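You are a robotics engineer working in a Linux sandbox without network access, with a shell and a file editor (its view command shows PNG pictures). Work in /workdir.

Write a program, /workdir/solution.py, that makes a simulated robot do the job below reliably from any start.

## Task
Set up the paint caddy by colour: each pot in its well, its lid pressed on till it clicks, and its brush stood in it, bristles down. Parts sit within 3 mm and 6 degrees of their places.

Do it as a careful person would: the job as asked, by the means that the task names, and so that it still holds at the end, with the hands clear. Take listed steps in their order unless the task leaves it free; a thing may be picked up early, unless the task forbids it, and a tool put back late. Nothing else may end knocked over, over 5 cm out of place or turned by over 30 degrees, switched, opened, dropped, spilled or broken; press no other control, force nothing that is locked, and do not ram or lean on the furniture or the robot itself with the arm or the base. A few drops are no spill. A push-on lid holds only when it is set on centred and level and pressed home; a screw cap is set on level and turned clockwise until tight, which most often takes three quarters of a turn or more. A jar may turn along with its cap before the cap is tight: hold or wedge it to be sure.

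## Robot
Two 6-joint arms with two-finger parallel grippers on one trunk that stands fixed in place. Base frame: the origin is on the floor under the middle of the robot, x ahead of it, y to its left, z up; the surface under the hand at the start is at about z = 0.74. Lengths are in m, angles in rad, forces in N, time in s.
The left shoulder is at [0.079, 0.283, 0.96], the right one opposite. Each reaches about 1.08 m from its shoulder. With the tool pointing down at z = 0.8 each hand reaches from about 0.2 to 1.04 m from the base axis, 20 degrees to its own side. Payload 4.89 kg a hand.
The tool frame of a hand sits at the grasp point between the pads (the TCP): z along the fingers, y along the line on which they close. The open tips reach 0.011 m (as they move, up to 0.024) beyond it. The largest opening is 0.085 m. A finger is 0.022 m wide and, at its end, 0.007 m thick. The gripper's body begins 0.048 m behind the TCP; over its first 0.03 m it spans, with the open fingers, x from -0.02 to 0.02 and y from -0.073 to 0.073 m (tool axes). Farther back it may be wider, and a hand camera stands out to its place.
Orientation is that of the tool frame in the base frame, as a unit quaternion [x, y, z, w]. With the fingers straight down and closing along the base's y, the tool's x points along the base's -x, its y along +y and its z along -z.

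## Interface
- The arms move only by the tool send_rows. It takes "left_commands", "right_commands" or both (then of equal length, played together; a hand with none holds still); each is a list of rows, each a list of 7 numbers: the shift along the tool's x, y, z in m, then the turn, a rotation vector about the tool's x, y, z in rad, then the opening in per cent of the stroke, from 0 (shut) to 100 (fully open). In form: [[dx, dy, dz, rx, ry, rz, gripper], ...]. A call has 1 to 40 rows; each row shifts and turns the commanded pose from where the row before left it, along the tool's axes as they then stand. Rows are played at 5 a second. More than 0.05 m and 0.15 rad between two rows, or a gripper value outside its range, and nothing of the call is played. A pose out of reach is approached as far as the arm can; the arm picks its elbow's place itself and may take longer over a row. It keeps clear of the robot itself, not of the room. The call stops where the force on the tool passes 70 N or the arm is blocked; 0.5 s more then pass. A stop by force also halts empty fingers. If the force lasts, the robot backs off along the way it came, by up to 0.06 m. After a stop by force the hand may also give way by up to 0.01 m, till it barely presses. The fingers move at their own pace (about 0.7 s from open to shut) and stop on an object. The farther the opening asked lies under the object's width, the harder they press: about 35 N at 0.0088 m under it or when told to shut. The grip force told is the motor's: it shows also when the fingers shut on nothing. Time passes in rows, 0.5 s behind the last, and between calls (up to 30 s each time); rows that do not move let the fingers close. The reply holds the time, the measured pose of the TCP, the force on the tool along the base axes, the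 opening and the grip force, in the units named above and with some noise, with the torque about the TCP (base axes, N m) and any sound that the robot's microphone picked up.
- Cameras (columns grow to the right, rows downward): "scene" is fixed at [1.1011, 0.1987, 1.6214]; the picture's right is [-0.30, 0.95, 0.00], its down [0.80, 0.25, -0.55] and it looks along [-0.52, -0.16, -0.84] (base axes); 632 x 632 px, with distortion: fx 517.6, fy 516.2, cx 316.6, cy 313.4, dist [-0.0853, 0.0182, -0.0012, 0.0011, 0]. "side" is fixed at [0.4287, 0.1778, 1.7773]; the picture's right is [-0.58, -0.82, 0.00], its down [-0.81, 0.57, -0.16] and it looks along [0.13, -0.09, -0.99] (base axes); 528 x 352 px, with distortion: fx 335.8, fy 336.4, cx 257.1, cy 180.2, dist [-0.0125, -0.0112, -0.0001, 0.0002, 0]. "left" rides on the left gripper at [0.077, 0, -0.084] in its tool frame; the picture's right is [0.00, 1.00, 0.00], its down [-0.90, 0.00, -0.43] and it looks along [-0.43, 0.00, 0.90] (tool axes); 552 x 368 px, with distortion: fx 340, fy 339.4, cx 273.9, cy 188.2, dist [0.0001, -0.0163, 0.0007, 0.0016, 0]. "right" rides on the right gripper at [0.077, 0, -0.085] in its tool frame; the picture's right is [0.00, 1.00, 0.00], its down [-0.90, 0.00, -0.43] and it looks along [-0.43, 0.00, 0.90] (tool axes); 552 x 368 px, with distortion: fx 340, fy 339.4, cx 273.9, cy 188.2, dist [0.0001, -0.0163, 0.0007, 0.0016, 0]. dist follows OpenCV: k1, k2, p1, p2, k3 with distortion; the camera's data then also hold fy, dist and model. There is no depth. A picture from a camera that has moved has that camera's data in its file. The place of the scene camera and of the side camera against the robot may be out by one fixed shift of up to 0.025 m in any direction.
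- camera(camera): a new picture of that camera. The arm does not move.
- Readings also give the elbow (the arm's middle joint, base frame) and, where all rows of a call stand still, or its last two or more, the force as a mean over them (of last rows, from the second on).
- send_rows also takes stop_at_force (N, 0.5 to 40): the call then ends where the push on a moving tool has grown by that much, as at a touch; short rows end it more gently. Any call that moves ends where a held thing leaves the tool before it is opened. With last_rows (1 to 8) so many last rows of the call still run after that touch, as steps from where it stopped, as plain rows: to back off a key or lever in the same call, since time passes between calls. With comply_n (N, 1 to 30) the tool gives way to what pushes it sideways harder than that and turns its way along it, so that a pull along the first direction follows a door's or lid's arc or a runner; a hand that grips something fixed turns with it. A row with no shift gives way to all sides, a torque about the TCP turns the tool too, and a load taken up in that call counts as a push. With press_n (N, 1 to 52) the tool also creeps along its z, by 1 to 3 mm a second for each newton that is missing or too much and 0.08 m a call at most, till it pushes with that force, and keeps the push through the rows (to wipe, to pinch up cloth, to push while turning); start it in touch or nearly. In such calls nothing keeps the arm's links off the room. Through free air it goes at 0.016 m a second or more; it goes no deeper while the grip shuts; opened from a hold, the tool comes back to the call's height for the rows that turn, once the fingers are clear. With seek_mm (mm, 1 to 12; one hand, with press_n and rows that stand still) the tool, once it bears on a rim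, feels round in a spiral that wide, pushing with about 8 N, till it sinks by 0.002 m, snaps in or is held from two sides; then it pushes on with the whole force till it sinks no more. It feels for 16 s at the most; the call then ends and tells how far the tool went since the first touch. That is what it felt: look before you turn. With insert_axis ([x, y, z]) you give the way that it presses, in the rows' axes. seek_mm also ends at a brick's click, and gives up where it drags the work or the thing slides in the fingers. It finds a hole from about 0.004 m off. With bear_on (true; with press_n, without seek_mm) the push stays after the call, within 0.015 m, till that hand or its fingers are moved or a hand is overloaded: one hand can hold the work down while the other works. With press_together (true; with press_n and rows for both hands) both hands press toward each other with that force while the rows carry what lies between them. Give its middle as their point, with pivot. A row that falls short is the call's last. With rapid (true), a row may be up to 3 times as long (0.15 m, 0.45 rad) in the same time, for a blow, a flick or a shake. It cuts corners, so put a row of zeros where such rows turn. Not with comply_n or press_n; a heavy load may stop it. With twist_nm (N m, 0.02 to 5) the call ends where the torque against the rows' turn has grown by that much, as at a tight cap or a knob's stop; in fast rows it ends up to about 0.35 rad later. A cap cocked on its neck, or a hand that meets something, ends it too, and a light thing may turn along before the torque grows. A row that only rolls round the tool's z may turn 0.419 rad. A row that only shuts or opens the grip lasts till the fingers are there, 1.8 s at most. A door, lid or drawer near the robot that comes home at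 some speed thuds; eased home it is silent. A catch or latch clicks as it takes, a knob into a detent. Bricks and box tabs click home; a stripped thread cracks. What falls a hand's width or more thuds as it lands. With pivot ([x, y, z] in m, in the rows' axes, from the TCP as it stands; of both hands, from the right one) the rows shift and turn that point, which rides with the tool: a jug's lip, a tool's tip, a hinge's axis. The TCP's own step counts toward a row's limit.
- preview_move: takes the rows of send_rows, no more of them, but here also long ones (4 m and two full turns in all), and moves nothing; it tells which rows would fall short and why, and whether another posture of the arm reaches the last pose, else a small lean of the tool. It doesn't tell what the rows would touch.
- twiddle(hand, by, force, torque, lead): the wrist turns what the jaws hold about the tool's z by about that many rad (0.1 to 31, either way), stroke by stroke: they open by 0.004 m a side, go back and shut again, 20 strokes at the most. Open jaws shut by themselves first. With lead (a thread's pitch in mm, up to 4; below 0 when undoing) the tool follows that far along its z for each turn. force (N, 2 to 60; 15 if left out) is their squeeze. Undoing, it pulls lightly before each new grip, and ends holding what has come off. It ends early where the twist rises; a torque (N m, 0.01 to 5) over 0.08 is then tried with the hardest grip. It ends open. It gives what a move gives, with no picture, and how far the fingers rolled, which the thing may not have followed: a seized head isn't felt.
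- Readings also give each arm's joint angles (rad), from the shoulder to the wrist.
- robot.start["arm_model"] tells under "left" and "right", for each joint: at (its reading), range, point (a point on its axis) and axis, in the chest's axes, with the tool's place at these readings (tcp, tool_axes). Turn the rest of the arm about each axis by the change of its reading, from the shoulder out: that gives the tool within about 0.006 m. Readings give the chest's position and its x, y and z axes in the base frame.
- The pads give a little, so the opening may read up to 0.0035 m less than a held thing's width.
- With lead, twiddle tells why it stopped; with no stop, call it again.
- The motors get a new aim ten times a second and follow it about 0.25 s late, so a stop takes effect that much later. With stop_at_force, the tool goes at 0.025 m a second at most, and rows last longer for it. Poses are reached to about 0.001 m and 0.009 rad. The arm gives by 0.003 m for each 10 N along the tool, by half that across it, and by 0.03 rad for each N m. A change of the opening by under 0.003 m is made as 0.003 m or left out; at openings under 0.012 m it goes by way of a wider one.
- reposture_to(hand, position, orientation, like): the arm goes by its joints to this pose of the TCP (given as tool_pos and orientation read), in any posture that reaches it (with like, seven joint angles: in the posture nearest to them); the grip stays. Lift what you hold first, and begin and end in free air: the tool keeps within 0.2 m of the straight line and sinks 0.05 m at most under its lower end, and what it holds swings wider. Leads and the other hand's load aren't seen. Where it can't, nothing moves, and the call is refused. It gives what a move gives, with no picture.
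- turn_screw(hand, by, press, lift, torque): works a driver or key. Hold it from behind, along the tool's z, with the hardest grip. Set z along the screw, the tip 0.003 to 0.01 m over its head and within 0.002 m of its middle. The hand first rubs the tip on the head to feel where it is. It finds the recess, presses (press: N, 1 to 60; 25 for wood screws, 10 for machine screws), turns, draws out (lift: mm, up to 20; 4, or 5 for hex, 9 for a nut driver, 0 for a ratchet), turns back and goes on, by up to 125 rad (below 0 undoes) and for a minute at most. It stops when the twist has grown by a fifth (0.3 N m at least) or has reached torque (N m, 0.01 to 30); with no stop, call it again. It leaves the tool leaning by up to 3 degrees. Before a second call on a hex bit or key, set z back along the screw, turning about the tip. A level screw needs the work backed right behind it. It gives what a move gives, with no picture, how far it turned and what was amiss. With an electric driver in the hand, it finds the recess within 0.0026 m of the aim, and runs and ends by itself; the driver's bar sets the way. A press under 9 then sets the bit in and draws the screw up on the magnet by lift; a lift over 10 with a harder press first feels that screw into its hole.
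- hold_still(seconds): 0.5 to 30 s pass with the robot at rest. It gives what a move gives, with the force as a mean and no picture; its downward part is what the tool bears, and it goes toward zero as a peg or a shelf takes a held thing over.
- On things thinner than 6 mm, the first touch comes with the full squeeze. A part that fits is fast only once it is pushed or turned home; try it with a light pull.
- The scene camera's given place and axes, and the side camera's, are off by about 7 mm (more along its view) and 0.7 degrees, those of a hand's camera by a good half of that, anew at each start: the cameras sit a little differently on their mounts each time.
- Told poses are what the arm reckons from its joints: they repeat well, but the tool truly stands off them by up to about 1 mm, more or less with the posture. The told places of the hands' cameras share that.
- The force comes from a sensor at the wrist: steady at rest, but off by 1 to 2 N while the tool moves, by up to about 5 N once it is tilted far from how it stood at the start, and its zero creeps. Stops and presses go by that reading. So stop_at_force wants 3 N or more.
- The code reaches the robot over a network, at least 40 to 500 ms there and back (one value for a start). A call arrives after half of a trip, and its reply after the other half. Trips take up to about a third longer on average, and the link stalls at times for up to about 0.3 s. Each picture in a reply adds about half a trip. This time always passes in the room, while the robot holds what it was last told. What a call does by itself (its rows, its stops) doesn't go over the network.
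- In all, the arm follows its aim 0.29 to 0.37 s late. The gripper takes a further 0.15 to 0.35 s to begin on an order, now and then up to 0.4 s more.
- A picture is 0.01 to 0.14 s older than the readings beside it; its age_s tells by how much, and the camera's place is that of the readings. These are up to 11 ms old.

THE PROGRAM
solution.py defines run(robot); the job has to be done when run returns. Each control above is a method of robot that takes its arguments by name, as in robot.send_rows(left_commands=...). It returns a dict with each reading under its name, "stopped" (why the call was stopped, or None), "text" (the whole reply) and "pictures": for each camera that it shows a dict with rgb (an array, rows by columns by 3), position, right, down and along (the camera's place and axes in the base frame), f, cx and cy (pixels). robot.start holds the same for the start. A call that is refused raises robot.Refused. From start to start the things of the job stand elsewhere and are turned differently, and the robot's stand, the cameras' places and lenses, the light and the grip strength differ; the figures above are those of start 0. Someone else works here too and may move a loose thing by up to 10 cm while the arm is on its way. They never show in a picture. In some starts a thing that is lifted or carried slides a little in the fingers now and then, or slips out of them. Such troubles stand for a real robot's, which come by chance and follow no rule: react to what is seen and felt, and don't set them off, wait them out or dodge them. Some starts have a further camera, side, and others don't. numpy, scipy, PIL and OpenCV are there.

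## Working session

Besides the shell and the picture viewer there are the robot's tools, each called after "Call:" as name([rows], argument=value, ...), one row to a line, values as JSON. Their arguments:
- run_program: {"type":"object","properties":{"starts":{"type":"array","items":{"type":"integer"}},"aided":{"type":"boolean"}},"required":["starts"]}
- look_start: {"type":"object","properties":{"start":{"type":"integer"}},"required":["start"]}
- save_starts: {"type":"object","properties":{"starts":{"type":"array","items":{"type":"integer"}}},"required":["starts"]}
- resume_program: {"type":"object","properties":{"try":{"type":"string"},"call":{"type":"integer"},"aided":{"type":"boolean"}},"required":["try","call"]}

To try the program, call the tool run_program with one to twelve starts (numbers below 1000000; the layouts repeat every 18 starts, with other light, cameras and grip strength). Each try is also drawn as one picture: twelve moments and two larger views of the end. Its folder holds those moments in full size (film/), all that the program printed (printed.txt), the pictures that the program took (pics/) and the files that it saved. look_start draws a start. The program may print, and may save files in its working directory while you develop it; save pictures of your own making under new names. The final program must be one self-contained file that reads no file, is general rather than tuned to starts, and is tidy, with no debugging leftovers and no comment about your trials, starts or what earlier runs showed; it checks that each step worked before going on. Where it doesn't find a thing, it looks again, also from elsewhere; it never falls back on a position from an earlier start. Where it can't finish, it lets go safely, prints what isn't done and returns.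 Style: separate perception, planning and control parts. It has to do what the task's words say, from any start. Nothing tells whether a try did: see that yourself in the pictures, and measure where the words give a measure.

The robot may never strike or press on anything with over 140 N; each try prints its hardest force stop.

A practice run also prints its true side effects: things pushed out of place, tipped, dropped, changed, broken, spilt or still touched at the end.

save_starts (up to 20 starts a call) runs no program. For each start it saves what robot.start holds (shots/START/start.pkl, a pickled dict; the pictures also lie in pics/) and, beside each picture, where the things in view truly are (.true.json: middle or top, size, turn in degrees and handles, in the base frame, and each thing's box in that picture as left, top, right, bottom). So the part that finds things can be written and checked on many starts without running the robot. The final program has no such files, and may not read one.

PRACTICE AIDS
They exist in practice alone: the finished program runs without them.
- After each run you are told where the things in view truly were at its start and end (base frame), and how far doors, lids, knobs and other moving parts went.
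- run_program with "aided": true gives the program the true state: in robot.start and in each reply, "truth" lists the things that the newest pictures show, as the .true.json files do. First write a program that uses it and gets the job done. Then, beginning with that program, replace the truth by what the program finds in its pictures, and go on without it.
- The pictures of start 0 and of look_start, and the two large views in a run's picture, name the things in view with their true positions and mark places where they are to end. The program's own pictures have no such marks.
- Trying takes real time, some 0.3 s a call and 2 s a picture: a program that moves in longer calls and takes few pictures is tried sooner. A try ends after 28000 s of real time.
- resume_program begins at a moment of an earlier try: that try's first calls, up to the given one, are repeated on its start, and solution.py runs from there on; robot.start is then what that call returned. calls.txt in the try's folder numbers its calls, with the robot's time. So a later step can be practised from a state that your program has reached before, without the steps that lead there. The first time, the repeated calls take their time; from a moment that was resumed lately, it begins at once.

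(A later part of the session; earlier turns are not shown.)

```bash
cd /workdir; cat src/d_control.py
```

```text
# =============================================================================================
# Control
# =============================================================================================

STEPS = ((POT, ("red", "yellow", "blue")), (POT, ("green", "orange")), (LID, COLOURS),
         (BRUSH, COLOURS))
ENTRY_DEPTH = {POT: 0.02, LID: 0.008, BRUSH: 0.066}
PRESS_OPENING, PRESS_FORCE = 0.036, 36
NUDGES = 0.0018 * np.array([(0, 0), (0, 0), (1, 0), (-1, 0), (0, 1), (0, -1)])
ATTEMPTS = 9
MOST_ROWS = 40
CAME_FREE = "left the tool"


class Lost(Trouble):
    """A part is not where it was thought to be."""

    def __init__(self, part, how):
        super().__init__(f"the {part} {how}")
        self.part = part


class Stuck(Trouble):
    """A part is not to be had as things stand."""


class Hand:
    """Moves one arm, works its gripper, takes its pictures and listens for clicks."""

    def __init__(self, robot, side):
        self.robot, self.side, self.arm = robot, side, Arm(side)
        self.mount = np.zeros(6)
        self.held = self.taken_from = None
        self.clicked = False
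        self._read(robot.start)
        self.opening = min(self.width, FULL_OPENING)
        self.view = View(robot.start["pictures"][side], self.pose, self.width, self.mount)

    def _read(self, reply):
        pose = Pose(np.array(reply[f"{self.side}_tool_pos"], float),
                    Rotation.from_quat(reply[f"{self.side}_orientation"]).as_matrix())
        if self.held:
            self.held = self.held.carried(self.pose, pose)
        self.pose = pose
        self.width = reply[f"{self.side}_width"]

    def _listen(self, reply):
        heard = [line for line in reply["text"].splitlines() if line.startswith("heard")]
        self.clicked |= any("snap" in line or "click" in line for line in heard)

    def _send(self, steps, **options):
        """Play steps; gives why the call was stopped, or an empty text."""
        rows = [[*map(float, step), 100 * self.opening / FULL_OPENING] for step in steps]
        reply = self.robot.send_rows(**{f"{self.side}_commands": rows}, **options)
        self._read(reply)
        self._listen(reply)
        stopped = reply["stopped"] or ""
        if self.held and (CAME_FREE in stopped or self.width < 0.55 * span(self.held, self.pose.axes)):
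            part, self.held = self.held, None
            raise Lost(part, "has slipped out of the fingers")
        return stopped

    def advance(self, goal, step, **options):
        """Go straight toward goal; gives whether something stopped the move."""
        for _ in range(8):
            path = self.arm.sweep(self.pose, goal, step)
            inverse = np.swapaxes(path.axes[:-1], 1, 2)
            steps = np.c_[(inverse @ np.diff(path.position, axis=0)[..., None])[..., 0],
                          vector_of(inverse @ path.axes[1:])]
            stopped = self._send(steps[:MOST_ROWS], **options)
            if CAME_FREE not in stopped and (stopped or len(steps) <= MOST_ROWS):
                break
        return bool(stopped)

    def move(self, goal, **options):
        """Go straight to goal through free air."""
        for _ in range(2):
            if self.advance(goal, 0.03 if self.held else 0.045, **options):
                raise Trouble(f"the {self.side} hand has met something on its way")
            if self.is_at(goal, 0.004, 0.03):
                return
        raise Trouble(f"the {self.side} hand does not reach where it is sent")

    def is_at(self, pose, shift, turn):
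        return (norm(pose.position - self.pose.position) < shift
                and norm(vector_of(pose.axes @ self.pose.axes.T)) < turn)

    def rise(self, height):
        """Go straight up, as far as the arm reaches."""
        poses = self.pose.shifted(np.outer(np.linspace(0, height, 12), UP))
        self.move(poses[max(np.isfinite(self.arm.strain(poses)).sum(), 2) - 1])

    def travel(self, goal, solids):
        for corner in plan_route(self.arm, self.pose, goal, self.width, self.held, solids):
            if not self.is_at(corner, 0.002, 0.015):
                self.move(corner)

    def set_opening(self, opening):
        if opening != self.opening:
            self.opening = opening
            self._send(np.zeros((1, 6)))

    def release(self):
        part, self.held = self.held, None
        self.set_opening(opening_for(part, self.pose.axes))

    def look(self):
        reply = self.robot.camera(camera=self.side)
        self._listen(reply)
        self.view = View(reply["pictures"][self.side], self.pose, self.width, self.mount,
                         self.view.white)
        return self.view

    def look_at_held(self):
        """Take a picture and measure how the part sits in the fingers."""
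        view = self.look()
        held = find_held(view, self.held)
        if held is None:
            raise Trouble(f"the {self.held} can't be made out in the fingers")
        self.held = held
        view.hide(held)
        return view


class Job:
    """Sets up the caddy, one part after the other."""

    def __init__(self, robot):
        self.hands = [Hand(robot, side) for side in ("left", "right")]
        self.mishaps = (Trouble, robot.Refused)
        self.scene = Scene()
        self.active = None
        self.last_seen = {}
        self.surveys = 0

    # ---- looking round ----

    def begin(self):
        """Lift both hands to their rests, then find everything."""
        for hand in self.hands:
            hand.set_opening(FULL_OPENING)
            hand.move(hand.pose.shifted(max(1.12 - hand.pose.position[2], 0.005) * UP))
        for hand in self.hands:
            hand.move(hand.arm.rest)
        for _ in range(3):
            self.scene.note_layout(self.survey())
            if len(self.scene.wells) == len(COLOURS) and len(self.scene.loose) == len(ALL_KEYS):
                break
        if len(self.scene.wells) < len(COLOURS):
            raise Trouble("the caddy was not found")

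    def use(self, hand):
        """Make room for a hand by sending the other one to its rest."""
        if self.active not in (None, hand):
            self.active.travel(self.active.arm.rest, self.scene.solids())
        self.active = hand

    def look_from(self, hand, poses, solids):
        """Pictures from those of the poses to which there is a way."""
        self.use(hand)
        views = []
        for pose in poses:
            with suppress(NoWay):
                hand.travel(pose, solids)
                hand.set_opening(FULL_OPENING)
                views.append(hand.look())
        if len(views) < 3:
            raise NoWay("there is no way to look from enough sides")
        return views

    def survey(self):
        """Pictures of the whole table from high up, each time from other places."""
        self.surveys += 1
        return [view for hand in sorted(self.hands, key=lambda hand: hand is not self.active)
                for view in self.look_from(hand, survey_poses(hand.arm, self.surveys - 1),
                                           self.scene.solids())]

    def look_round(self, place, count=4):
        """Pictures of a place from several sides."""
        hand = min(self.hands, key=lambda hand: norm(place - hand.arm.base)
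                   + 0.08 * (hand is not self.active))
        solids = self.scene.solids()
        unseen = Solid(place, np.eye(3), (0.06, 0.04), cylinder=True)
        return self.look_from(hand, plan_look_round(hand.arm, place, solids + [unseen], count), solids)

    def calibrate(self, hand):
        """Find how the hand's camera really sits on its mount, from the caddy's rings."""
        scene = self.scene
        for _ in range(3):
            poses = plan_look_round(hand.arm, scene.caddy.centre + 0.013 * UP, scene.solids(), 6)
            views = self.look_from(hand, poses, scene.solids())
            scene.note_caddy(views[-1])
            mount, wells, confirmed = calibrate(views, scene.wells)
            if confirmed.min() > 0.7:
                hand.mount, scene.wells = mount, wells
                return
        print(f"The {hand.side} camera could not be calibrated.")

    def search(self, key):
        """Find a part in whatever pose: round where it was last, and then all over the table."""
        scene = self.scene
        scene.forget(key)
        places = [self.last_seen.pop(key)] if key in self.last_seen else []
        surveyed = False
        for _ in range(6):
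            if not places and not surveyed:
                views, surveyed = self.survey(), True
                scene.note_loose(views, list(scene.loose), anywhere=True)
                places = scene.find_roughly(views, key) + [scene.goal(*key).middle]
            if not places:
                break
            place = places.pop(0)
            place = level(place) + min(place[2], TABLE_Z + 0.04) * UP
            views = self.look_round(place)
            scene.note_loose(views, list(scene.loose))
            part = scene.find_exactly(views, key, place)
            if part:
                scene.note(part)
                return
            places = [other for other in scene.find_roughly(views, key)[:1]
                      if norm(level(other - place)) > 0.04] + places
        raise Stuck(f"the {key[1]} {key[0].name} was not found")

    # ---- taking a part ----

    def choose_hand(self, part, plan):
        """The hand for which a planner finds the cheaper way, and that way."""
        goal, solids = self.scene.goal(*part.key), self.scene.solids(part.key)
        options = [(hand, *plan(hand.arm, part, goal, solids)) for hand in self.hands]
        hand, cost, *way = min(options, key=lambda o: o[1] + 0.3 * (o[0] is not self.active))
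        if np.isinf(cost):
            self.last_seen[part.key] = part.middle
            raise Stuck(f"the {part} can't be gripped where it was seen")
        self.use(hand)
        return hand, *way

    def hover(self, key):
        """Bring a hand over a loose part till a picture confirms the plan; gives hand and grip."""
        scene, shape = self.scene, key[0]
        for _ in range(4):
            before = dict(scene.loose)
            hand, grip = self.choose_hand(before[key], plan_grip)
            opening = opening_for(before[key], grip.axes)
            points = points_round(before[key].at(shape.height), shape.radius + 0.012, shape.height / 2)
            viewpoint = plan_viewpoint(hand.arm, hand.view, grip, (0.09, 0.11, 0.14), points,
                                       opening, None, scene.solids())
            hand.travel(viewpoint, scene.solids())
            hand.set_opening(opening)
            if key not in scene.note_loose([hand.look()], list(scene.loose)):
                raise Lost(before[key], "is not where it was")
            if all(norm(scene.loose[k].foot - before[k].foot) < 0.012 for k in before):
                return hand, grip_pose(scene.loose[key], grip.axes)
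        raise Trouble(f"the {scene.loose[key]} does not stay put")

    def grasp(self, hand, part, grip):
        """Come down round a part, see that it is still there, close on it and lift it."""
        shape, width = part.shape, span(part, grip.axes)
        over = part_corners(part)[:, 2].max() + 0.03 - (grip.position[2] - tip_depth(hand.width))
        hand.travel(grip.shifted(over * UP), self.scene.solids())
        hand.set_opening(width + FINGER_PLAY)
        for height in (0.006, 0.0):
            if hand.advance(grip.shifted(height * UP), 0.045, stop_at_force=5):
                raise Lost(part, "or something else is in the fingers' way")
        sighting = fit_part([hand.look()], part, RESTING, reaches=(12, 8, 4, 2.5))
        if sighting.score < 0.4 or not sighting.part.matches(part, 0.007, 0.15):
            raise Lost(part, "is no longer between the fingers")
        hand.set_opening(0.0)
        if not -0.004 < width - hand.width < 0.004 + 2 * (shape.radius - shape.profile[0][0]):
            hand.set_opening(width + FINGER_PLAY)
            raise Lost(part, "is not in the closed fingers")
        hand.held = hand.taken_from = centred(sighting.part, hand.pose)
        self.scene.forget(part.key)
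        hand.rise(0.06 if shape is BRUSH else 0.03)

    def take(self, key):
        hand, grip = self.hover(key)
        self.grasp(hand, self.scene.loose[key], grip)

    def retrieve(self, key):
        """Take up a stray part, and set it down more handily if it can't go to its place at once."""
        part = self.scene.astray[key]
        hand, grip, put, resting = self.choose_hand(part, plan_retrieval)
        self.grasp(hand, part, grip)
        if resting:
            self.set_down(hand, put, resting)

    def set_down(self, hand, put, resting):
        """Lower the held part till it rests on something, let go and draw back."""
        depth = 0.06 if resting.shape is BRUSH else 0.025
        hand.travel(put.shifted(depth * UP), self.scene.solids())
        hand.held = find_held(hand.look(), hand.held) or hand.held
        put = delivery_pose(hand.pose, hand.held, resting)
        if not hand.advance(put.shifted(0.008 * UP), 0.004, stop_at_force=4):
            hand.advance(put.shifted(-0.004 * UP), 0.001, stop_at_force=4)
        self.last_seen[resting.key] = hand.held.middle
        hand.release()
        hand.rise(0.07)

    def put_back(self, hand):
        pose = plan_delivery(hand.arm, hand.pose, hand.held, hand.taken_from, self.scene.solids())
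        self.set_down(hand, pose, hand.taken_from)

    # ---- putting it in its place ----

    def aim(self, hand):
        """Measure the held part and its place in one picture; gives the goal of the part."""
        scene, (shape, colour) = self.scene, hand.held.key
        for _ in range(4):
            goal, solids = scene.goal(shape, colour), scene.solids()
            entry = replace(goal, foot=goal.at(ENTRY_DEPTH[shape]))
            pose = plan_delivery(hand.arm, hand.pose, hand.held, goal, solids)
            pose = pose.shifted(entry.foot - goal.foot)
            points = points_round(entry.foot, RING_RADIUS + 0.004 * (shape is POT))
            viewpoint = plan_viewpoint(hand.arm, hand.view, pose, (0.03, 0.045, 0.06, 0.09), points,
                                       hand.width, entry, solids)
            hand.travel(viewpoint, solids)
            seen = scene.note_caddy(hand.look_at_held())
            if colour not in seen:
                self.find_caddy(hand)
            elif norm(level(seen[colour] - goal.foot)) < 0.012 and hand.held.tilt < 0.1:
                return replace(goal, foot=level(seen[colour]) + goal.foot[2] * UP)
        raise Trouble(f"the place of the {hand.held} can't be made out")

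    def find_caddy(self, hand):
        """Look for the caddy from higher up."""
        scene = self.scene
        for pose in survey_poses(hand.arm, 1)[::-1]:
            hand.travel(pose, scene.solids())
            if len(scene.note_caddy(hand.look_at_held())) > 1:
                return

    def line_up(self, hand, goal):
        """Come down in steps till the part hangs just over its place; gives the final pose."""
        depth = ENTRY_DEPTH[goal.shape]
        seated = delivery_pose(hand.pose, hand.held, goal)
        hand.travel(seated.shifted((depth + 0.03) * UP), self.scene.solids())
        hand.move(seated.shifted((depth + 0.014) * UP), stop_at_force=5)
        for _ in range(3):
            for height in (0.009, 0.004):
                hand.move(seated.shifted((depth + height) * UP), stop_at_force=5)
            if norm(level(hand.held.foot - goal.foot)) < (0.001 if goal.shape is BRUSH else 0.0006):
                break
        return seated

    def insert(self, hand, goal):
        """Lower a pot or a brush till it stands; where it catches, try a little to each side."""
        for nudge in NUDGES @ unit(level(hand.pose.axes.T[:2])):
            seated = self.line_up(hand, replace(goal, foot=goal.foot + nudge))
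            if goal.shape is POT or not hand.advance(seated.shifted(0.01 * UP), 0.0025, stop_at_force=6):
                hand.advance(seated.shifted(-0.006 * UP), 0.0012, stop_at_force=6)
            short = hand.held.foot[2] - goal.foot[2]
            if short < -0.0045:
                raise Trouble(f"the {goal} meets no floor in its place")
            if short < 0.008:
                hand.release()
                return
            hand.rise(0.02)
        raise Trouble(f"the {goal} does not go into its place")

    def set_lid(self, hand, goal):
        """Set a lid on its pot, and let go of it if it sits level."""
        seated = self.line_up(hand, goal)
        hand.advance(seated.shifted(-0.005 * UP), 0.001, stop_at_force=10)
        if not hand.clicked:
            hand.look_at_held()
            if hand.held.tilt > 0.07 or hand.held.middle[2] - goal.middle[2] > 0.004:
                raise Trouble(f"the {goal} sits cocked on its pot")
        hand.release()

    def press_lid(self, hand, goal):
        """Press a lid home with both finger tips."""
        touch = press_pose(goal, hand.pose.axes, PRESS_OPENING)
        for _ in range(2):
            hand.rise(touch.position[2] + 0.015 - hand.pose.position[2])
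            hand.set_opening(PRESS_OPENING)
            hand.move(touch.shifted(0.008 * UP), stop_at_force=5)
            hand.advance(touch.shifted(-0.022 * UP), 0.001, stop_at_force=PRESS_FORCE)
            if hand.clicked:
                return
        raise Lost(goal, "did not click")

    def click_on(self, hand, goal):
        hand.clicked = False
        try:
            self.set_lid(hand, goal)
            self.press_lid(hand, goal)
        finally:
            if hand.clicked:
                self.scene.note_click(goal)

    def confirm(self, hand, goal):
        """Draw back and check in a picture that the part stands in its place."""
        scene, shape = self.scene, goal.shape
        start = hand.pose
        scene.placed.add(goal.key)
        hand.rise(0.04)
        points = points_round(goal.at(shape.height), shape.radius + 0.012, shape.height / 2)
        for aside in (0.08, -0.08) if shape is BRUSH else (0.0, 0.04):
            viewpoint = plan_viewpoint(hand.arm, hand.view, start.shifted(aside * start.axes[:, 1]),
                                       (0.05, 0.07, 0.1), points, hand.width, None, scene.solids())
            hand.travel(viewpoint, scene.solids())
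            if scene.shows_placed([hand.look()], goal):
                return
        if not scene.shows_placed(self.look_round(goal.at(0.04)), goal):
            raise Lost(goal, "does not stand in its place")

    # ---- the whole job ----

    def bring(self, key):
        """Take a part toward its place, from whatever state it is in."""
        scene = self.scene
        if key in self.last_seen or not (self.active.held or scene.knows(key)):
            self.search(key)
        if key in scene.astray:
            self.retrieve(key)
        elif key in scene.loose:
            self.take(key)
        hand = self.active
        if hand.held:
            goal = self.aim(hand)
            (self.click_on if goal.shape is LID else self.insert)(hand, goal)
            self.confirm(hand, goal)

    def attempt(self, step, *arguments):
        """Run a step; gives the mishap that ended it, or None."""
        try:
            step(*arguments)
            return None
        except self.mishaps as mishap:
            print(f"Setback: {mishap}.")
            if isinstance(mishap, Lost):
                self.scene.forget(mishap.part.key)
                self.last_seen[mishap.part.key] = mishap.part.middle
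            return mishap

    def install(self, key):
        """Keep at a part till it is in place, or till it seems better to leave it for later."""
        mishaps = []
        for _ in range(ATTEMPTS):
            if key in self.scene.placed or sum(isinstance(m, Stuck) for m in mishaps) == 2:
                break
            mishaps.append(self.attempt(self.bring, key))
            if mishaps[-1]:
                self.attempt(self.active.rise, 0.05)
                if self.active.held and len(mishaps) % 2 == 0:
                    self.attempt(self.put_back, self.active)
        self.let_go()

    def let_go(self):
        hand = self.active
        if hand and hand.held and self.attempt(self.put_back, hand) and hand.held:
            hand.advance(hand.pose.shifted((TABLE_Z - hand.held.lowest) * UP), 0.004, stop_at_force=4)
            hand.release()
            hand.rise(0.07)

    def inspect(self):
        """Look at the finished caddy from several sides, and strike off what is not in place."""
        scene = self.scene
        views = self.look_round(scene.caddy.centre + 0.05 * UP, 5)
        for colour in COLOURS:
            shape = scene.top_shape(colour)
            if shape and not scene.shows_placed(views, scene.goal(shape, colour)):
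                raise Lost(scene.goal(shape, colour), "is no longer in its place")

    def do(self):
        self.begin()
        for hand in self.hands[::-1]:
            self.attempt(self.calibrate, hand)
        for _ in range(3):
            for shape, colours in STEPS:
                for colour in sorted(colours, key=lambda colour: -self.scene.wells[colour][0]):
                    if self.scene.top_shape(colour) is (None, *STACK)[STACK.index(shape)]:
                        self.install((shape, colour))
            if not self.attempt(self.inspect) and len(self.scene.placed) == len(ALL_KEYS):
                return

    def finish(self):
        self.attempt(self.let_go)
        self.attempt(self.use, None)
        missing = [f"{colour} {shape.name}" for shape, colour in ALL_KEYS
                   if (shape, colour) not in self.scene.placed]
        print("Not done: " + ", ".join(missing) + "." if missing else "The caddy is set up.")


def run(robot):
    job = Job(robot)
    job.attempt(job.do)
    job.finish()
```

```bash
cd /workdir; cat dev/hooks.py; cat dev/load.py; cat dev/draw.py; cat dev/ed.py; cat dev/drops.sh dev/tr.sh; ls runs dev
```

```text
# ---------------- DEV HOOKS ----------------
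import pickle as _pk, traceback as _tb, time as _tm
_CUT=10; _SEED=1; _DROP={}
_LOG=[]; _TXT=[]; _TRUTH={}
def _say(*a): _TXT.append(' '.join(str(x) for x in a))
def _mm(v): return np.round(np.asarray(v)*1e3,1).tolist()
_NAME={'pot':'paint pot','lid':'funnel lid','brush':'chubby brush'}
def _err(p):
    t=_TRUTH.get(f'{p.colour} {_NAME[p.shape.name]}')
    return '' if t is None else f"err {_mm(p.middle-t['centre'])} true_tilt {t['tilt']}"
class _R:
    def __init__(s,r): s.r=r; s.start=r.start; s.Refused=r.Refused; s.n=0; s.t=0
    def send_rows(s,**k):
        r=s.r.send_rows(**k); s.n+=1; s.t=r['time']
        h='left' if 'left_commands' in k else 'right'; rows=np.array(k[h+'_commands'])
        heard=[l for l in r['text'].splitlines() if l.startswith('heard')]
        _say(f"  #{s.n} t{r['time']:.0f} {h[0]} n{len(rows)} d{_mm(np.linalg.norm(rows[:,:3].sum(0)))} g{rows[-1,6]:.0f}",{a:b for a,b in k.items() if 'commands' not in a} or '', 'pos',r[h+'_tool_pos'],'F',r[h+'_ft_force'],'w',r[h+'_width'],r[h+'_grasp_force'],*heard,(r['stopped'] or '').replace('the force on the tool changed by as much as was asked','FORCE').split(';')[0])
        for t in r.get('truth') or []: _TRUTH[t['name']]=t
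        return r
    def camera(s,**k):
        r=s.r.camera(**k); s.n+=1; _say(f"  #{s.n} cam",k['camera'],*[l for l in r['text'].splitlines() if l.startswith('heard')])
        for t in r.get('truth') or []: _TRUTH[t['name']]=t
        return r
    def __getattr__(s,n): return getattr(s.r,n)
def _wrap(cls,name,after=None,before=True):
    f=getattr(cls,name)
    def g(self,*a,**k):
        if before: _say(name,*[str(x) if isinstance(x,Part) else (x[1]+' '+x[0].name if isinstance(x,tuple) and x and isinstance(x[0],Shape) else getattr(x,'side','')) for x in a])
        out=f(self,*a,**k)
        if after: after(self,out,*a)
        return out
    setattr(cls,name,g)
def _looked(h,v): _LOG.append(dict(n=h.robot.n,side=h.side,pose=(h.pose.position,np.array(h.pose.axes)),width=h.width,mount=h.mount,white=v.white,truth=dict(_TRUTH),held=h.held and (h.held.shape.name,h.held.colour,h.held.foot,h.held.axis)))
_wrap(Hand,'look',_looked,False)
_wrap(Hand,'look_at_held',lambda h,v:_say('   held in tool',_mm(h.pose.to_tool(h.held.at(h.held.shape.grip_height)[None])[0]),'tilt',round(float(np.degrees(h.held.tilt)),1),_err(h.held)),False)
def _surveyed(j,out,*a):
    c=j.scene.card; _say('   loose',len(j.scene.loose),'wells',len(j.scene.wells),'card',c and (c.centre.round(3).tolist(),c.axes[:,2].round(2).tolist(),np.round(c.half_size,3).tolist()))
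_wrap(Job,'survey',lambda j,o:_say('   endsurvey'))
_wrap(Job,'begin',_surveyed)
_wrap(Job,'calibrate',lambda j,o,h:_say('   mount',_mm(h.mount),'ring z',round(j.scene.wells['red'][2],4)))
def _hovered(j,o,key):
    h,g=o; _say('   grip',h.side,'lean',round(float(np.degrees(np.arccos(min(1,-g.axes[2,2]))))),'roll',round(float(h.arm.posture(g)[1]),2),'gap',_mm(h.arm.clearance(g,hand_spheres(h.width),j.scene.solids(key))),_err(j.scene.loose[key]))
_wrap(Job,'hover',_hovered)
def _aimed(j,g,h):
    s=j.scene.top_shape(g.colour); _say('   goal',g.foot.round(4).tolist(),_err(Part(s,g.colour,level(g.foot)+(TABLE_Z+s.seat)*UP)) if s else '')
_wrap(Job,'aim',_aimed)
_wrap(Job,'line_up',lambda j,o,h,g:_say('   lined up: foot-goal',_mm(h.held.foot-g.foot),'tilt',round(float(np.degrees(h.held.tilt)),1)),False)
def _tr(k):
    t=_TRUTH.get(f'{k[1]} {_NAME[k[0].name]}'); return t and (t['centre'],'tilt',t['tilt'],'yaw',t.get('yaw'))
_wrap(Job,'look_round',lambda j,o,*a:_say('   looked',a[0].round(3).tolist(),len(o)),False)
def _plan(j,o,part,plan):
    if plan is plan_retrieval:
        h,g,put,rest=o; _say('   retrieval',h.side,'lean',round(float(np.degrees(angle_between(g.axes[:,2],-UP)))),'slant',round(float(np.degrees(slant(g,part)))),'then',rest and (rest.middle.round(3).tolist(),round(float(np.degrees(rest.tilt)))))
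_wrap(Job,'choose_hand',_plan,False)
for _n in ('install','insert','click_on','confirm','find_caddy','search','retrieve','set_down','put_back','inspect'): _wrap(Job,_n)
_wrap(Scene,'note',lambda s,o,p:_say('   noted',p,p.middle.round(3),p.axis.round(2),'astray' if p.key in s.astray else 'loose' if p.key in s.loose else 'placed',_err(p)),False)
_wrap(Scene,'find_roughly',lambda s,o,v,k:_say('   rough',[q.round(3).tolist() for q in o],'truth',_tr(k)),False)
_fp=fit_part; _LAST=[]
def fit_part(*a,**k):
    s=_fp(*a,**k); _LAST[:]=[s]+_LAST[:3]; return s
def _sg(s): return f'o{s.outline:.2f} m{s.mouth:.2f} x{s.mouth_missing:.2f} tilt {np.degrees(s.part.tilt):.1f} {_err(s.part)}'
_wrap(Scene,'shows_placed',lambda s,o,v,g:_say('   placed?',g,o,len(v),_sg(_LAST[0]),'off',_mm(_LAST[0].part.middle-g.middle)),False)
_wrap(Scene,'find_exactly',lambda s,o,*a:_say('   exactly',o,*[_sg(x)[:28] for x in _LAST[:2]],'truth',_tr(a[1])),False)
_wrap(Job,'grasp',lambda j,o,h,p,g:_say('   grasped',_sg(_LAST[0])[:26],'slant',round(float(np.degrees(slant(g,p))))),False)
_print=print
_N={'setbacks':0}
class _Cut(BaseException): pass
def print(*a):
    _say('PRINT',*a); _print(*a)
    if 'Setback' in a[0] and 'slipped' not in a[0]:
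        _N['setbacks']+=1
        if _N['setbacks']>_CUT: raise _Cut()
_rng=np.random.default_rng(_SEED); _DROPPED=set()
_aim=Job.aim
def _aim_drop(j,h):
    key=h.held.key
    if key not in _DROPPED and _rng.random()<_DROP.get(key[0].name,0):
        _DROPPED.add(key); tr=h.travel
        def travel(goal,solids):
            del h.travel
            cs=[h.pose]+plan_route(h.arm,h.pose,goal,h.width,h.held,solids)
            ls=np.cumsum([0]+[norm(a.position-b.position) for a,b in zip(cs,cs[1:])]); at=_rng.uniform(0.05,1)*ls[-1]
            for i in range(1,len(cs)):
                if ls[i]<at:
                    if not h.is_at(cs[i],.002,.015): h.move(cs[i])
                    continue
                p=h.arm.sweep(h.pose,cs[i],0.03); n=len(p.position)-1
                k=int((at-ls[i-1])/(ls[i]-ls[i-1])*n)
                inv=np.swapaxes(p.axes[:-1],1,2); st=np.c_[(inv@np.diff(p.position,axis=0)[...,None])[...,0],vector_of(inv@p.axes[1:])][:min(k+4,40)]
                op=opening_for(h.held,h.pose.axes)
                rows=[[*map(float,s),0 if m<k else 100*op/FULL_OPENING] for m,s in enumerate(st)]
                h._read(h.robot.send_rows(**{h.side+'_commands':rows})); part,h.held=h.held,None; h.opening=op
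                _say('   DROPPED',part,'near',part.foot.round(3))
                raise Lost(part,'has slipped (practice drop)')
        h.travel=travel
    _DROPPED.add(key)
    return _aim(j,h)
Job.aim=_aim_drop
_run=run
def run(robot):
    global _rng
    _rng=np.random.default_rng([_SEED,int(1e4*abs(robot.start['left_tool_pos'][0]))])
    r=_R(robot); t0=_tm.process_time()
    try: _run(r)
    except _Cut: _print('cut off')
    except BaseException:
        _say(_tb.format_exc()); _print(_tb.format_exc()[-600:])
    _print('calls',r.n,'robot time',r.t,'cpu',round(_tm.process_time()-t0))
    open('trace.txt','w').write('\n'.join(_TXT)+'\n'); _pk.dump(_LOG,open('views.pkl','wb'))
import pickle, glob, json, sys, time
import numpy as np
def load_src(*names):
    g={}
    src=''.join(open(f'/workdir/src/{n}.py').read() for n in names)
    open('/workdir/out/_cat.py','w').write(src)
    sys.path.insert(0,'/workdir/out')
    import importlib, _cat
    return _cat
def truth(s):
    th={}
    for f in glob.glob(f'/workdir/shots/{s}/pics/*.true.json'):
        for t in json.load(open(f))['things']: th[t['name']]=t
    return th
NAME={'pot':'paint pot','lid':'funnel lid','brush':'chubby brush'}
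W={'red':(-.088,.038),'yellow':(0,.038),'blue':(.088,.038),'orange':(-.044,-.037),'green':(.044,-.037)}
def true_wells(th):
    c=th['paint caddy']; a=np.radians(c['yaw']); R=np.array([[np.cos(a),-np.sin(a)],[np.sin(a),np.cos(a)]])
    return {k:np.r_[np.array(c['centre'][:2])+R@v,0.766] for k,v in W.items()}
_C={}
def replay(S,run,n):
    import cv2
    if run not in _C: _C[run]=pickle.load(open(f'/workdir/runs/{run}/views.pkl','rb'))
    e=[e for e in _C[run] if e['n']==n][0]
    fs=sorted(glob.glob(f'/workdir/runs/{run}/pics/*_{e["side"]}.png'),key=lambda f:int(f.split('/')[-1].split('_')[0]))
    k=[x['n'] for x in _C[run] if x['side']==e['side']]
    f=fs[len(fs)-len(k)+k.index(n)]
    pic=json.load(open(f[:-4]+'.json')); pic['rgb']=cv2.imread(f)[...,::-1]
    v=S.View(pic,S.Pose(*e['pose']),e['width'],e['mount'],e['white']); v.file=f
    held=e['held'] and S.Part({s.name:s for s in S.STACK}[e['held'][0]],*e['held'][1:])
    return v,held,e['truth']
def true_part(S,truth,shape,c):
    t=truth[f'{c} {NAME[shape.name]}']; return S.Part(shape,c,np.array(t['centre'])-[0,0,shape.height/2])
def full():
    return load_src('a_model','b_see','c_plan','d_control')
PAL=np.array([[255,0,0],[255,255,0],[0,0,255],[255,140,0],[0,200,0],[150,110,70],[200,200,200],[40,40,40]],np.uint8)
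def show(S,v,parts=(),labels=True):
    import cv2
    im=np.ascontiguousarray((np.sqrt((v.rgb/1.5).clip(0,1))*255).astype(np.uint8)[...,::-1])
    for p in parts:
        for fn in [S.outline_edges]+[S.mouth_edges]*bool(p.shape.mouth):
            e=fn(p.shape,p.foot[None],p.axis[None],v.eye,48)
            for q in v.project(e.points[e.valid]): cv2.circle(im,tuple(np.rint(q*8).astype(int)),7,(255,0,255),-1,cv2.LINE_AA,3)
    return np.hstack([im,PAL[v.labels][...,::-1]]) if labels else im
import numpy as np, cv2
def overlay(S,v,parts,sc=4,pad=14,gain=None):
    pts=[]
    for p,col in parts:
        for fn in [S.outline_edges]+[S.mouth_edges]*bool(p.shape.mouth):
            e=fn(p.shape,p.foot[None],p.axis[None],v.eye,64); pts+=[(q,col) for q in v.project(e.points[e.valid])]
    a=np.array([q for q,_ in pts]); lo=np.maximum(a.min(0)-pad,0).astype(int); hi=np.minimum(a.max(0)+pad,[552,368]).astype(int)
    c=v.rgb[lo[1]:hi[1],lo[0]:hi[0]]
    im=(np.sqrt((c/ (gain or np.percentile(c,99))).clip(0,1))*255).astype(np.uint8)
    im=np.ascontiguousarray(cv2.resize(im,None,fx=sc,fy=sc,interpolation=cv2.INTER_CUBIC)[...,::-1])
    for q,col in pts: cv2.circle(im,tuple(np.rint(((q-lo+.5)*sc-.5)*8).astype(int)),10,col,-1,cv2.LINE_AA,3)
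    return im
def mosaic(ims,cols,fn='/workdir/out/m.png'):
    h=max(i.shape[0] for i in ims); w=max(i.shape[1] for i in ims)
    ims=[cv2.copyMakeBorder(i,0,h-i.shape[0],0,w-i.shape[1],0) for i in ims]
    while len(ims)%cols: ims.append(np.zeros_like(ims[0]))
    cv2.imwrite(fn,np.vstack([np.hstack(ims[i:i+cols]) for i in range(0,len(ims),cols)]))
A='/workdir/src/a_model.py';B='/workdir/src/b_see.py';C='/workdir/src/c_plan.py';D='/workdir/src/d_control.py';H='/workdir/dev/hooks.py'
def sub(f,a,b,n=1):
    s=open(f).read(); assert s.count(a)>=1,(f,a); open(f,'w').write(s.replace(a,b,n))
def between(f,a,b,new):
    s=open(f).read(); i=s.index(a); j=s.index(b,i); open(f,'w').write(s[:i]+new+s[j:])
#!/bin/bash
for r in "$@"; do echo "== $r"; grep -E "DROPPED|PRINT|noted|retrieval|exactly None" /workdir/runs/$r/trace.txt | grep -v "practice drop" | sed -e 's/exactly None.*truth/  none; truth/' -e 's/PRINT Setback:/  !/' | uniq | cut -c1-130; done
#!/bin/bash
# compact trace: skip survey internals and plain moves
awk '/^survey/{s=1;print} /^   endsurvey/{s=0;next} !s' /workdir/runs/$1/trace.txt | grep -v -E "^  #.* cam [a-z]*$" | grep -E -v "^  #[0-9]+ t[0-9]+ [lr] n[0-9]+ d[0-9.]+ g[0-9]+  pos .* [0-9.]+ $" | grep -v -E "stop_at_force': 5\} pos .* [0-9.]+ $" | sed -e "s/stopped in row \([0-9]*\) ([a-z]* hand):/STOP r\1/" -e "s/{'stop_at_force': \([0-9]*\)}/sf\1/" | cut -c1-${2:-150}
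dev:
ba.py
col.py
draw.py
drops.sh
ed.py
geo.py
grip.py
hooks.py
kin.py
load.py
mc.py
mont.py
prof.py
res.py
st.py
summ.py
summ2.py
t1.py
t10.py
t11.py
t12.py
t13.py
t14.py
t15.py
t16.py
t17.py
t18.py
t19.py
t2.py
t20.py
t3.py
t4.py
t5.py
t6.py
t7.py
t8.py
t9.py
tr.sh
x1.py
x2.py
x3.py
x4.py
x5.py
x6.py
x7.py
x8.py
xlib.py

runs:
002_start0
003_start0
004_start0
005_start0
006_start0
007_start0
009_start0
009_start10
009_start12
009_start14
009_start15
009_start2
009_start3
009_start8
010_start0
011_start0
012_start0
013_start0
014_start0
015_start1
015_start10
015_start14
015_start2
016_start3
016_start8
017_start3
017_start5
017_start6
017_start8
```

```bash
cd /workdir/dev; ./drops.sh 017_start3 017_start5 017_start6 | head -220; cat t14.py
```

```text
== 017_start3
   DROPPED red pot near [ 0.735 -0.131  0.799]
     none; truth ([0.675, -0.066, 0.793], 'tilt', 0, 'yaw', -150.0)
   noted red pot [ 0.676 -0.065  0.793] [-0.   -0.01  1.  ] astray err [0.8, 1.5, 0.4] true_tilt 0
   retrieval right lean 1 slant 1 then None
   DROPPED yellow pot near [ 0.698 -0.081  0.829]
     none; truth ([0.714, 0.019, 0.793], 'tilt', 0, 'yaw', -78.0)
   noted yellow pot [0.714 0.02  0.794] [-0.    0.01  1.  ] astray err [-0.2, 0.9, 0.5] true_tilt 0
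   retrieval right lean 0 slant 0 then None
   DROPPED blue pot near [ 0.567 -0.114  0.799]
   noted blue pot [ 0.555 -0.137  0.794] [-0.   -0.01  1.  ] astray err [0.2, 1.3, 0.5] true_tilt 0
   retrieval right lean 0 slant 1 then None
   DROPPED orange pot near [0.722 0.015 0.8  ]
   noted orange pot [0.694 0.06  0.764] [ 0.9  -0.43  0.01] astray err [0.9, 0.8, -0.6] true_tilt 90
   retrieval right lean 11 slant 90 then ([0.5, -0.26, 0.765], 90)
  ! the right hand does not reach where it is sent.
     none; truth ([0.499, -0.261, 0.765], 'tilt', 90, 'yaw', 12.0)
  ! the right hand does not reach where it is sent.
     none; truth ([0.499, -0.261, 0.765], 'tilt', 90, 'yaw', 12.0)
   noted orange pot [ 0.499 -0.26   0.764] [ 0.21 -0.98  0.  ] astray err [0.0, 0.7, -1.0] true_tilt 90
   retrieval right lean 39 slant 51 then ([0.5, -0.26, 0.768], 0)
  ! the right hand does not reach where it is sent.
     none; truth ([0.498, -0.26, 0.767], 'tilt', 0, 'yaw', 143.0)
   noted orange pot [ 0.498 -0.258  0.767] [ 0. -0.  1.] loose err [0.2, 1.9, 0.4] true_tilt 0
   DROPPED green pot near [0.683 0.064 0.827]
     none; truth ([0.709, 0.21, 0.765], 'tilt', 90, 'yaw', 178.0)
   noted green pot [0.708 0.21  0.764] [0.04 1.   0.02] astray err [-0.5, 0.0, -0.6] true_tilt 90
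   retrieval left lean 39 slant 50 then ([0.64, 0.36, 0.768], 0)
   noted green pot [0.638 0.359 0.767] [ 0.01 -0.02  1.  ] loose err [-0.6, -0.8, 0.3] true_tilt 0
   DROPPED red lid near [ 0.681 -0.223  0.845]
   noted red lid [ 0.684 -0.258  0.751] [0.   0.01 1.  ] loose err [0.4, 1.5, 0.0] true_tilt 0
   noted red lid [ 0.761 -0.086  0.804] [0. 0. 1.] placed err [-0.4, 1.9, 0.0] true_tilt 0
   DROPPED orange lid near [ 0.65 -0.25  0.86]
     none; truth ([0.623, -0.317, 0.751], 'tilt', 0, 'yaw', -12.0)
   noted orange lid [ 0.623 -0.316  0.751] [ 0. -0.  1.] loose err [0.1, 1.1, 0.2] true_tilt 0
   noted orange lid [ 0.705 -0.019  0.804] [0. 0. 1.] placed err [1.1, 0.6, 0.0] true_tilt 0
   DROPPED yellow lid near [ 0.673 -0.197  0.846]
   noted yellow lid [ 0.708 -0.196  0.751] [-0.    0.01  1.  ] loose err [0.3, 1.2, -0.0] true_tilt 0
   noted yellow lid [ 0.673 -0.101  0.804] [0. 0. 1.] placed err [-0.8, 1.5, 0.0] true_tilt 0
   DROPPED green lid near [ 0.63  -0.071  0.844]
     none; truth ([0.597, 0.072, 0.751], 'tilt', 180, 'yaw', -167.0)
  ! the green lid was not found.
     none; truth ([0.597, 0.072, 0.751], 'tilt', 180, 'yaw', -167.0)
   noted green lid [0.597 0.071 0.751] [-0.02  0.   -1.  ] astray err [0.0, -0.9, 0.0] true_tilt 180
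   retrieval left lean 39 slant 140 then ([0.6, 0.3, 0.768], 90)
     none; truth ([0.601, 0.302, 0.768], 'tilt', 90, 'yaw', -86.0)
  ! the green lid was not found.
   DROPPED blue lid near [ 0.607 -0.161  0.861]
     none; truth ([0.597, -0.068, 0.795], 'tilt', 122, 'yaw', -93.0)
   noted blue lid [ 0.595 -0.073  0.799] [-0.63 -0.71  0.31] astray err [-2.4, -4.8, 4.0] true_tilt 122
   retrieval right lean 28 slant 53 then ([0.6, -0.32, 0.751], 0)
   noted blue lid [ 0.598 -0.316  0.759] [ 0.05 -0.01  1.  ] astray err [0.5, 1.1, 8.5] true_tilt 180
   retrieval right lean 0 slant 3 then None
  ! the right hand has met something on its way.
   noted blue lid [ 0.601 -0.316  0.751] [-0.01 -0.01 -1.  ] astray err [0.1, 1.2, -0.3] true_tilt 180
   retrieval right lean 38 slant 142 then ([0.6, -0.32, 0.768], 90)
     none; truth ([0.599, -0.324, 0.768], 'tilt', 90, 'yaw', 80.0)
  ! the blue lid was not found.
     none; truth ([0.599, -0.324, 0.768], 'tilt', 90, 'yaw', 80.0)
  ! the blue lid was not found.
   DROPPED red brush near [ 0.787 -0.33   0.837]
   noted red brush [ 0.798 -0.338  0.748] [-0.76  0.65 -0.01] astray err [-0.7, 1.9, -0.2] true_tilt 88
   retrieval right lean 52 slant 39 then None
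   DROPPED orange brush near [ 0.699 -0.049  0.836]
   noted orange brush [ 0.694 -0.054  0.822] [0.   1.   0.02] astray err [0.6, 2.0, 0.3] true_tilt 89
   retrieval left lean 52 slant 37 then None
  ! the yellow brush can't be gripped where it was seen.
     none; truth ([0.854, -0.228, 0.817], 'tilt', 0, 'yaw', -71.0)
  ! the yellow brush was not found.
     none; truth ([0.601, 0.302, 0.768], 'tilt', 90, 'yaw', -86.0)
  ! the green lid was not found.
     none; truth ([0.601, 0.302, 0.768], 'tilt', 90, 'yaw', -86.0)
  ! the green lid was not found.
== 017_start5
   DROPPED blue pot near [ 0.633 -0.122  0.799]
     none; truth ([0.671, -0.207, 0.765], 'tilt', 90, 'yaw', 91.0)
  ! the blue pot was not found.
     none; truth ([0.671, -0.207, 0.765], 'tilt', 90, 'yaw', 91.0)
   noted blue pot [ 0.674 -0.206  0.764] [1.   0.01 0.01] astray err [2.8, 0.8, -1.0] true_tilt 90
   retrieval right lean 44 slant 51 then ([0.5, -0.26, 0.768], 0)
  ! the right hand does not reach where it is sent.
     none; truth ([0.502, -0.261, 0.027], 'tilt', 0, 'yaw', 27.0)
  ! the blue pot was not found.
   DROPPED yellow pot near [ 0.656 -0.056  0.828]
     none; truth ([0.672, -0.002, 0.793], 'tilt', 0, 'yaw', 98.0)
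   noted yellow pot [ 0.671 -0.002  0.793] [-0. -0.  1.] astray err [-0.7, -0.1, 0.4] true_tilt 0
   retrieval left lean 0 slant 0 then None
   DROPPED red pot near [ 0.641 -0.147  0.829]
   noted red pot [ 0.643 -0.14   0.794] [ 0.01 -0.02  1.  ] astray err [1.2, 1.2, 0.5] true_tilt 0
   retrieval right lean 1 slant 1 then None
  ! the green pot is no longer between the fingers.
     none; truth ([0.544, 0.262, 0.767], 'tilt', 0, 'yaw', -100.0)
   noted green pot [0.544 0.263 0.768] [ 0.   -0.01  1.  ] loose err [-0.2, 0.8, 0.6] true_tilt 0
   DROPPED green pot near [ 0.741 -0.014  0.801]
   noted green pot [0.722 0.014 0.793] [0.02 0.02 1.  ] astray err [-1.1, 0.2, -0.2] true_tilt 0
   retrieval left lean 0 slant 2 then None
   DROPPED orange pot near [ 0.725 -0.108  0.83 ]
     none; truth ([0.796, -0.103, 0.765], 'tilt', 90, 'yaw', -97.0)
   noted orange pot [ 0.798 -0.103  0.765] [ 0.99 -0.12  0.01] astray err [2.0, 0.1, -0.5] true_tilt 90
   retrieval right lean 0 slant 89 then ([0.5, -0.26, 0.765], 90)
  ! the right hand does not reach where it is sent.
     none; truth ([0.412, -0.254, 0.027], 'tilt', 180, 'yaw', -58.0)
  ! the orange pot was not found.
     none; truth ([0.412, -0.254, 0.027], 'tilt', 180, 'yaw', -58.0)
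  ! the orange pot was not found.
   DROPPED green lid near [ 0.739 -0.015  0.845]
     none; truth ([0.812, 0.012, 0.751], 'tilt', 180, 'yaw', -170.0)
   noted green lid [0.811 0.012 0.75 ] [-0.03  0.02 -1.  ] astray err [-1.0, 0.2, -0.7] true_tilt 180
   retrieval left lean 40 slant 139 then ([0.6, 0.3, 0.768], 90)
     none; truth ([0.601, 0.303, 0.768], 'tilt', 90, 'yaw', 88.0)
  ! the green lid was not found.
     none; truth ([0.601, 0.303, 0.768], 'tilt', 90, 'yaw', 88.0)
  ! the green lid was not found.
   DROPPED yellow lid near [ 0.668 -0.038  0.831]
   noted yellow lid [ 0.672 -0.043  0.777] [-0.01 -0.    1.  ] astray err [1.9, 0.9, 0.1] true_tilt 0
   retrieval right lean 0 slant 0 then None
   noted yellow lid [ 0.62  -0.032  0.804] [0. 0. 1.] placed err [1.0, -0.1, 0.0] true_tilt 0
   DROPPED red lid near [ 0.653 -0.108  0.846]
   noted red lid [ 0.65  -0.105  0.793] [0.65 0.24 0.72] astray err [2.3, 0.5, 0.5] true_tilt 44
   retrieval right lean 38 slant 7 then None
   noted red lid [ 0.61  -0.119  0.804] [0. 0. 1.] placed err [0.7, -0.1, 0.0] true_tilt 0
   DROPPED yellow brush near [ 0.634 -0.026  0.837]
     none; truth ([0.85, -0.185, 0.748], 'tilt', 88, 'yaw', 149.0)
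   noted yellow brush [ 0.85  -0.187  0.749] [-0.5  -0.87 -0.03] astray err [0.1, -1.5, 0.6] true_tilt 88
   retrieval right lean 6 slant 98 then ([0.72, -0.44, 0.749], 90)
   noted yellow brush [ 0.719 -0.445  0.748] [-1.   -0.02  0.01] astray err [0.9, 0.7, -0.0] true_tilt 88
   retrieval right lean 45 slant 44 then None
  ! the yellow brush meets no floor in its place.
  ! the yellow brush can't be brought to its place as it is held.
   DROPPED red brush near [ 0.662 -0.19   0.836]
     none; truth ([0.602, -0.333, 0.748], 'tilt', 88, 'yaw', -126.0)
   noted red brush [ 0.604 -0.332  0.747] [-0.86  0.51  0.03] astray err [1.5, 1.4, -0.9] true_tilt 88
   retrieval right lean 52 slant 36 then None
  ! the yellow brush is no longer in its place.
== 017_start6
   DROPPED red pot near [0.789 0.113 0.8  ]
   noted red pot [0.766 0.117 0.783] [ 0.47 -0.42  0.78] astray err [-0.8, 1.0, 0.6] true_tilt 39
   retrieval left lean 0 slant 39 then ([0.5, 0.16, 0.768], 0)
     none; truth ([0.28, 0.159, 0.025], 'tilt', 90, 'yaw', 90.0)
  ! the red pot was not found.
     none; truth ([0.28, 0.159, 0.025], 'tilt', 90, 'yaw', 90.0)
  ! the red pot was not found.
   DROPPED yellow pot near [0.799 0.247 0.799]
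     none; truth ([0.798, 0.329, 0.767], 'tilt', 0, 'yaw', -74.0)
   noted yellow pot [0.798 0.33  0.768] [-0.   -0.01  1.  ] loose err [-0.1, 1.0, 1.0] true_tilt 0
   DROPPED blue pot near [ 0.77  -0.088  0.798]
   noted blue pot [ 0.776 -0.087  0.794] [-0.   -0.01  1.  ] astray err [1.7, -0.2, 1.1] true_tilt 0
   retrieval right lean 1 slant 1 then None
   DROPPED orange pot near [0.712 0.125 0.8  ]
     none; truth ([0.666, 0.262, 0.765], 'tilt', 90, 'yaw', 10.0)
   noted orange pot [0.666 0.263 0.765] [-0.16  0.99 -0.  ] astray err [-0.4, 1.3, 0.2] true_tilt 90
   retrieval left lean 39 slant 51 then ([0.5, 0.16, 0.768], 0)
     none; truth ([-0.026, 0.715, 0.025], 'tilt', 90, 'yaw', -64.0)
  ! the orange pot was not found.
     none; truth ([-0.026, 0.715, 0.025], 'tilt', 90, 'yaw', -64.0)
  ! the orange pot was not found.
   DROPPED green pot near [0.652 0.022 0.799]
     none; truth ([0.582, 0.105, 0.767], 'tilt', 0, 'yaw', 6.0)
   noted green pot [0.581 0.106 0.768] [ 0.01 -0.01  1.  ] loose err [-1.0, 1.3, 1.0] true_tilt 0
   DROPPED yellow lid near [ 0.797 -0.013  0.845]
     none; truth ([0.771, -0.158, 0.751], 'tilt', 180, 'yaw', -74.0)
   noted yellow lid [ 0.772 -0.159  0.759] [0.   0.01 1.  ] astray err [1.2, -0.5, 8.4] true_tilt 180
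   retrieval right lean 0 slant 0 then None
  ! the right hand has met something on its way.
   noted yellow lid [ 0.773 -0.16   0.759] [0.01 0.01 1.  ] astray err [2.0, -0.4, 8.4] true_tilt 180
   retrieval right lean 0 slant 1 then None
  ! the right hand has met something on its way.
   noted yellow lid [ 0.774 -0.16   0.759] [0.02 0.01 1.  ] astray err [0.3, -0.9, 8.4] true_tilt 180
   retrieval right lean 1 slant 1 then None
  ! the yellow lid can't be made out in the fingers.
  ! the right hand has met something on its way.
   noted yellow lid [ 0.776 -0.153  0.759] [0.02 0.01 1.  ] astray err [1.3, -0.8, 8.5] true_tilt 180
   retrieval right lean 1 slant 1 then None
  ! the right hand has met something on its way.
  ! the place of the yellow lid can't be made out.
   noted yellow lid [ 0.776 -0.155  0.76 ] [ 0.01 -0.    1.  ] astray err [1.4, -0.8, 8.6] true_tilt 180
   retrieval right lean 0 slant 0 then None
  ! the right hand has met something on its way.
   DROPPED blue lid near [0.801 0.061 0.831]
     none; truth ([0.836, 0.222, 0.751], 'tilt', 180, 'yaw', -141.0)
   noted blue lid [0.835 0.222 0.759] [0.2  0.11 0.97] astray err [-1.2, 0.4, 7.8] true_tilt 180
   retrieval left lean 13 slant 0 then None
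  ! the blue lid sits cocked on its pot.
from load import *; from draw import *
S=full(); R='012_start0'
vs=[replay(S,R,n) for n in (237,239,241,243,245,250,252,254,257,259)]
tr={}
for v,_,t in vs: tr.update(t)
views=[v for v,_,_ in vs]
sc=S.Scene(); sc.wells=true_wells(tr)
for sh in S.STACK:
    for c in S.COLOURS:
        if (sh,c)!=(S.POT,'green'): sc.note(true_part(S,tr,sh,c))
sc.rack=S.block_round(np.array([sc.loose[S.BRUSH,c].foot for c in S.COLOURS]),S.RACK_HALF_SIZE,S.RACK_HEIGHT)
n=np.array([-0.86,0.1,0.5]); n=S.unit(n); a=S.unit(np.cross(S.UP,n)); sc.card=S.Solid(np.array([1.012,0.152,0.831]),np.column_stack([a,np.cross(n,a),n]),(0.22,0.23,0.1))
print(len(sc.loose),len(sc.placed),len(sc.astray),tr['green paint pot'])
t=time.time(); r=sc.find_roughly(views,(S.POT,'green')); print(r,time.time()-t)
t=time.time(); p=sc.find_exactly(views[:5],(S.POT,'green'),r[0]); print(p.middle,p.axis,time.time()-t)
mosaic([overlay(S,v,[(p,(255,0,255))]) for v in views[:3]],3)
for side in ('left','right'):
    t=time.time(); c,g,put,rest=S.plan_retrieval(S.Arm(side),p,sc.goal(*p.key),sc.solids()); print(side,c,time.time()-t)
    if g: print(g.position,g.axes[:,2],S.slant(g,p),put and (put.position,put.axes[:,2]),rest)
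for sh in S.STACK:
  for c in S.COLOURS:
    k=(sh,c)
    if k==(S.POT,'green'): continue
    sc.astray[p.key]=p
    old=[q for q in sc.parts() if q.key==k][0]; sc.forget(k); r=sc.find_roughly(views,k); sc.note(old)
    print(old, [np.round((q-old.middle)*1e3).tolist() for q in r])
```

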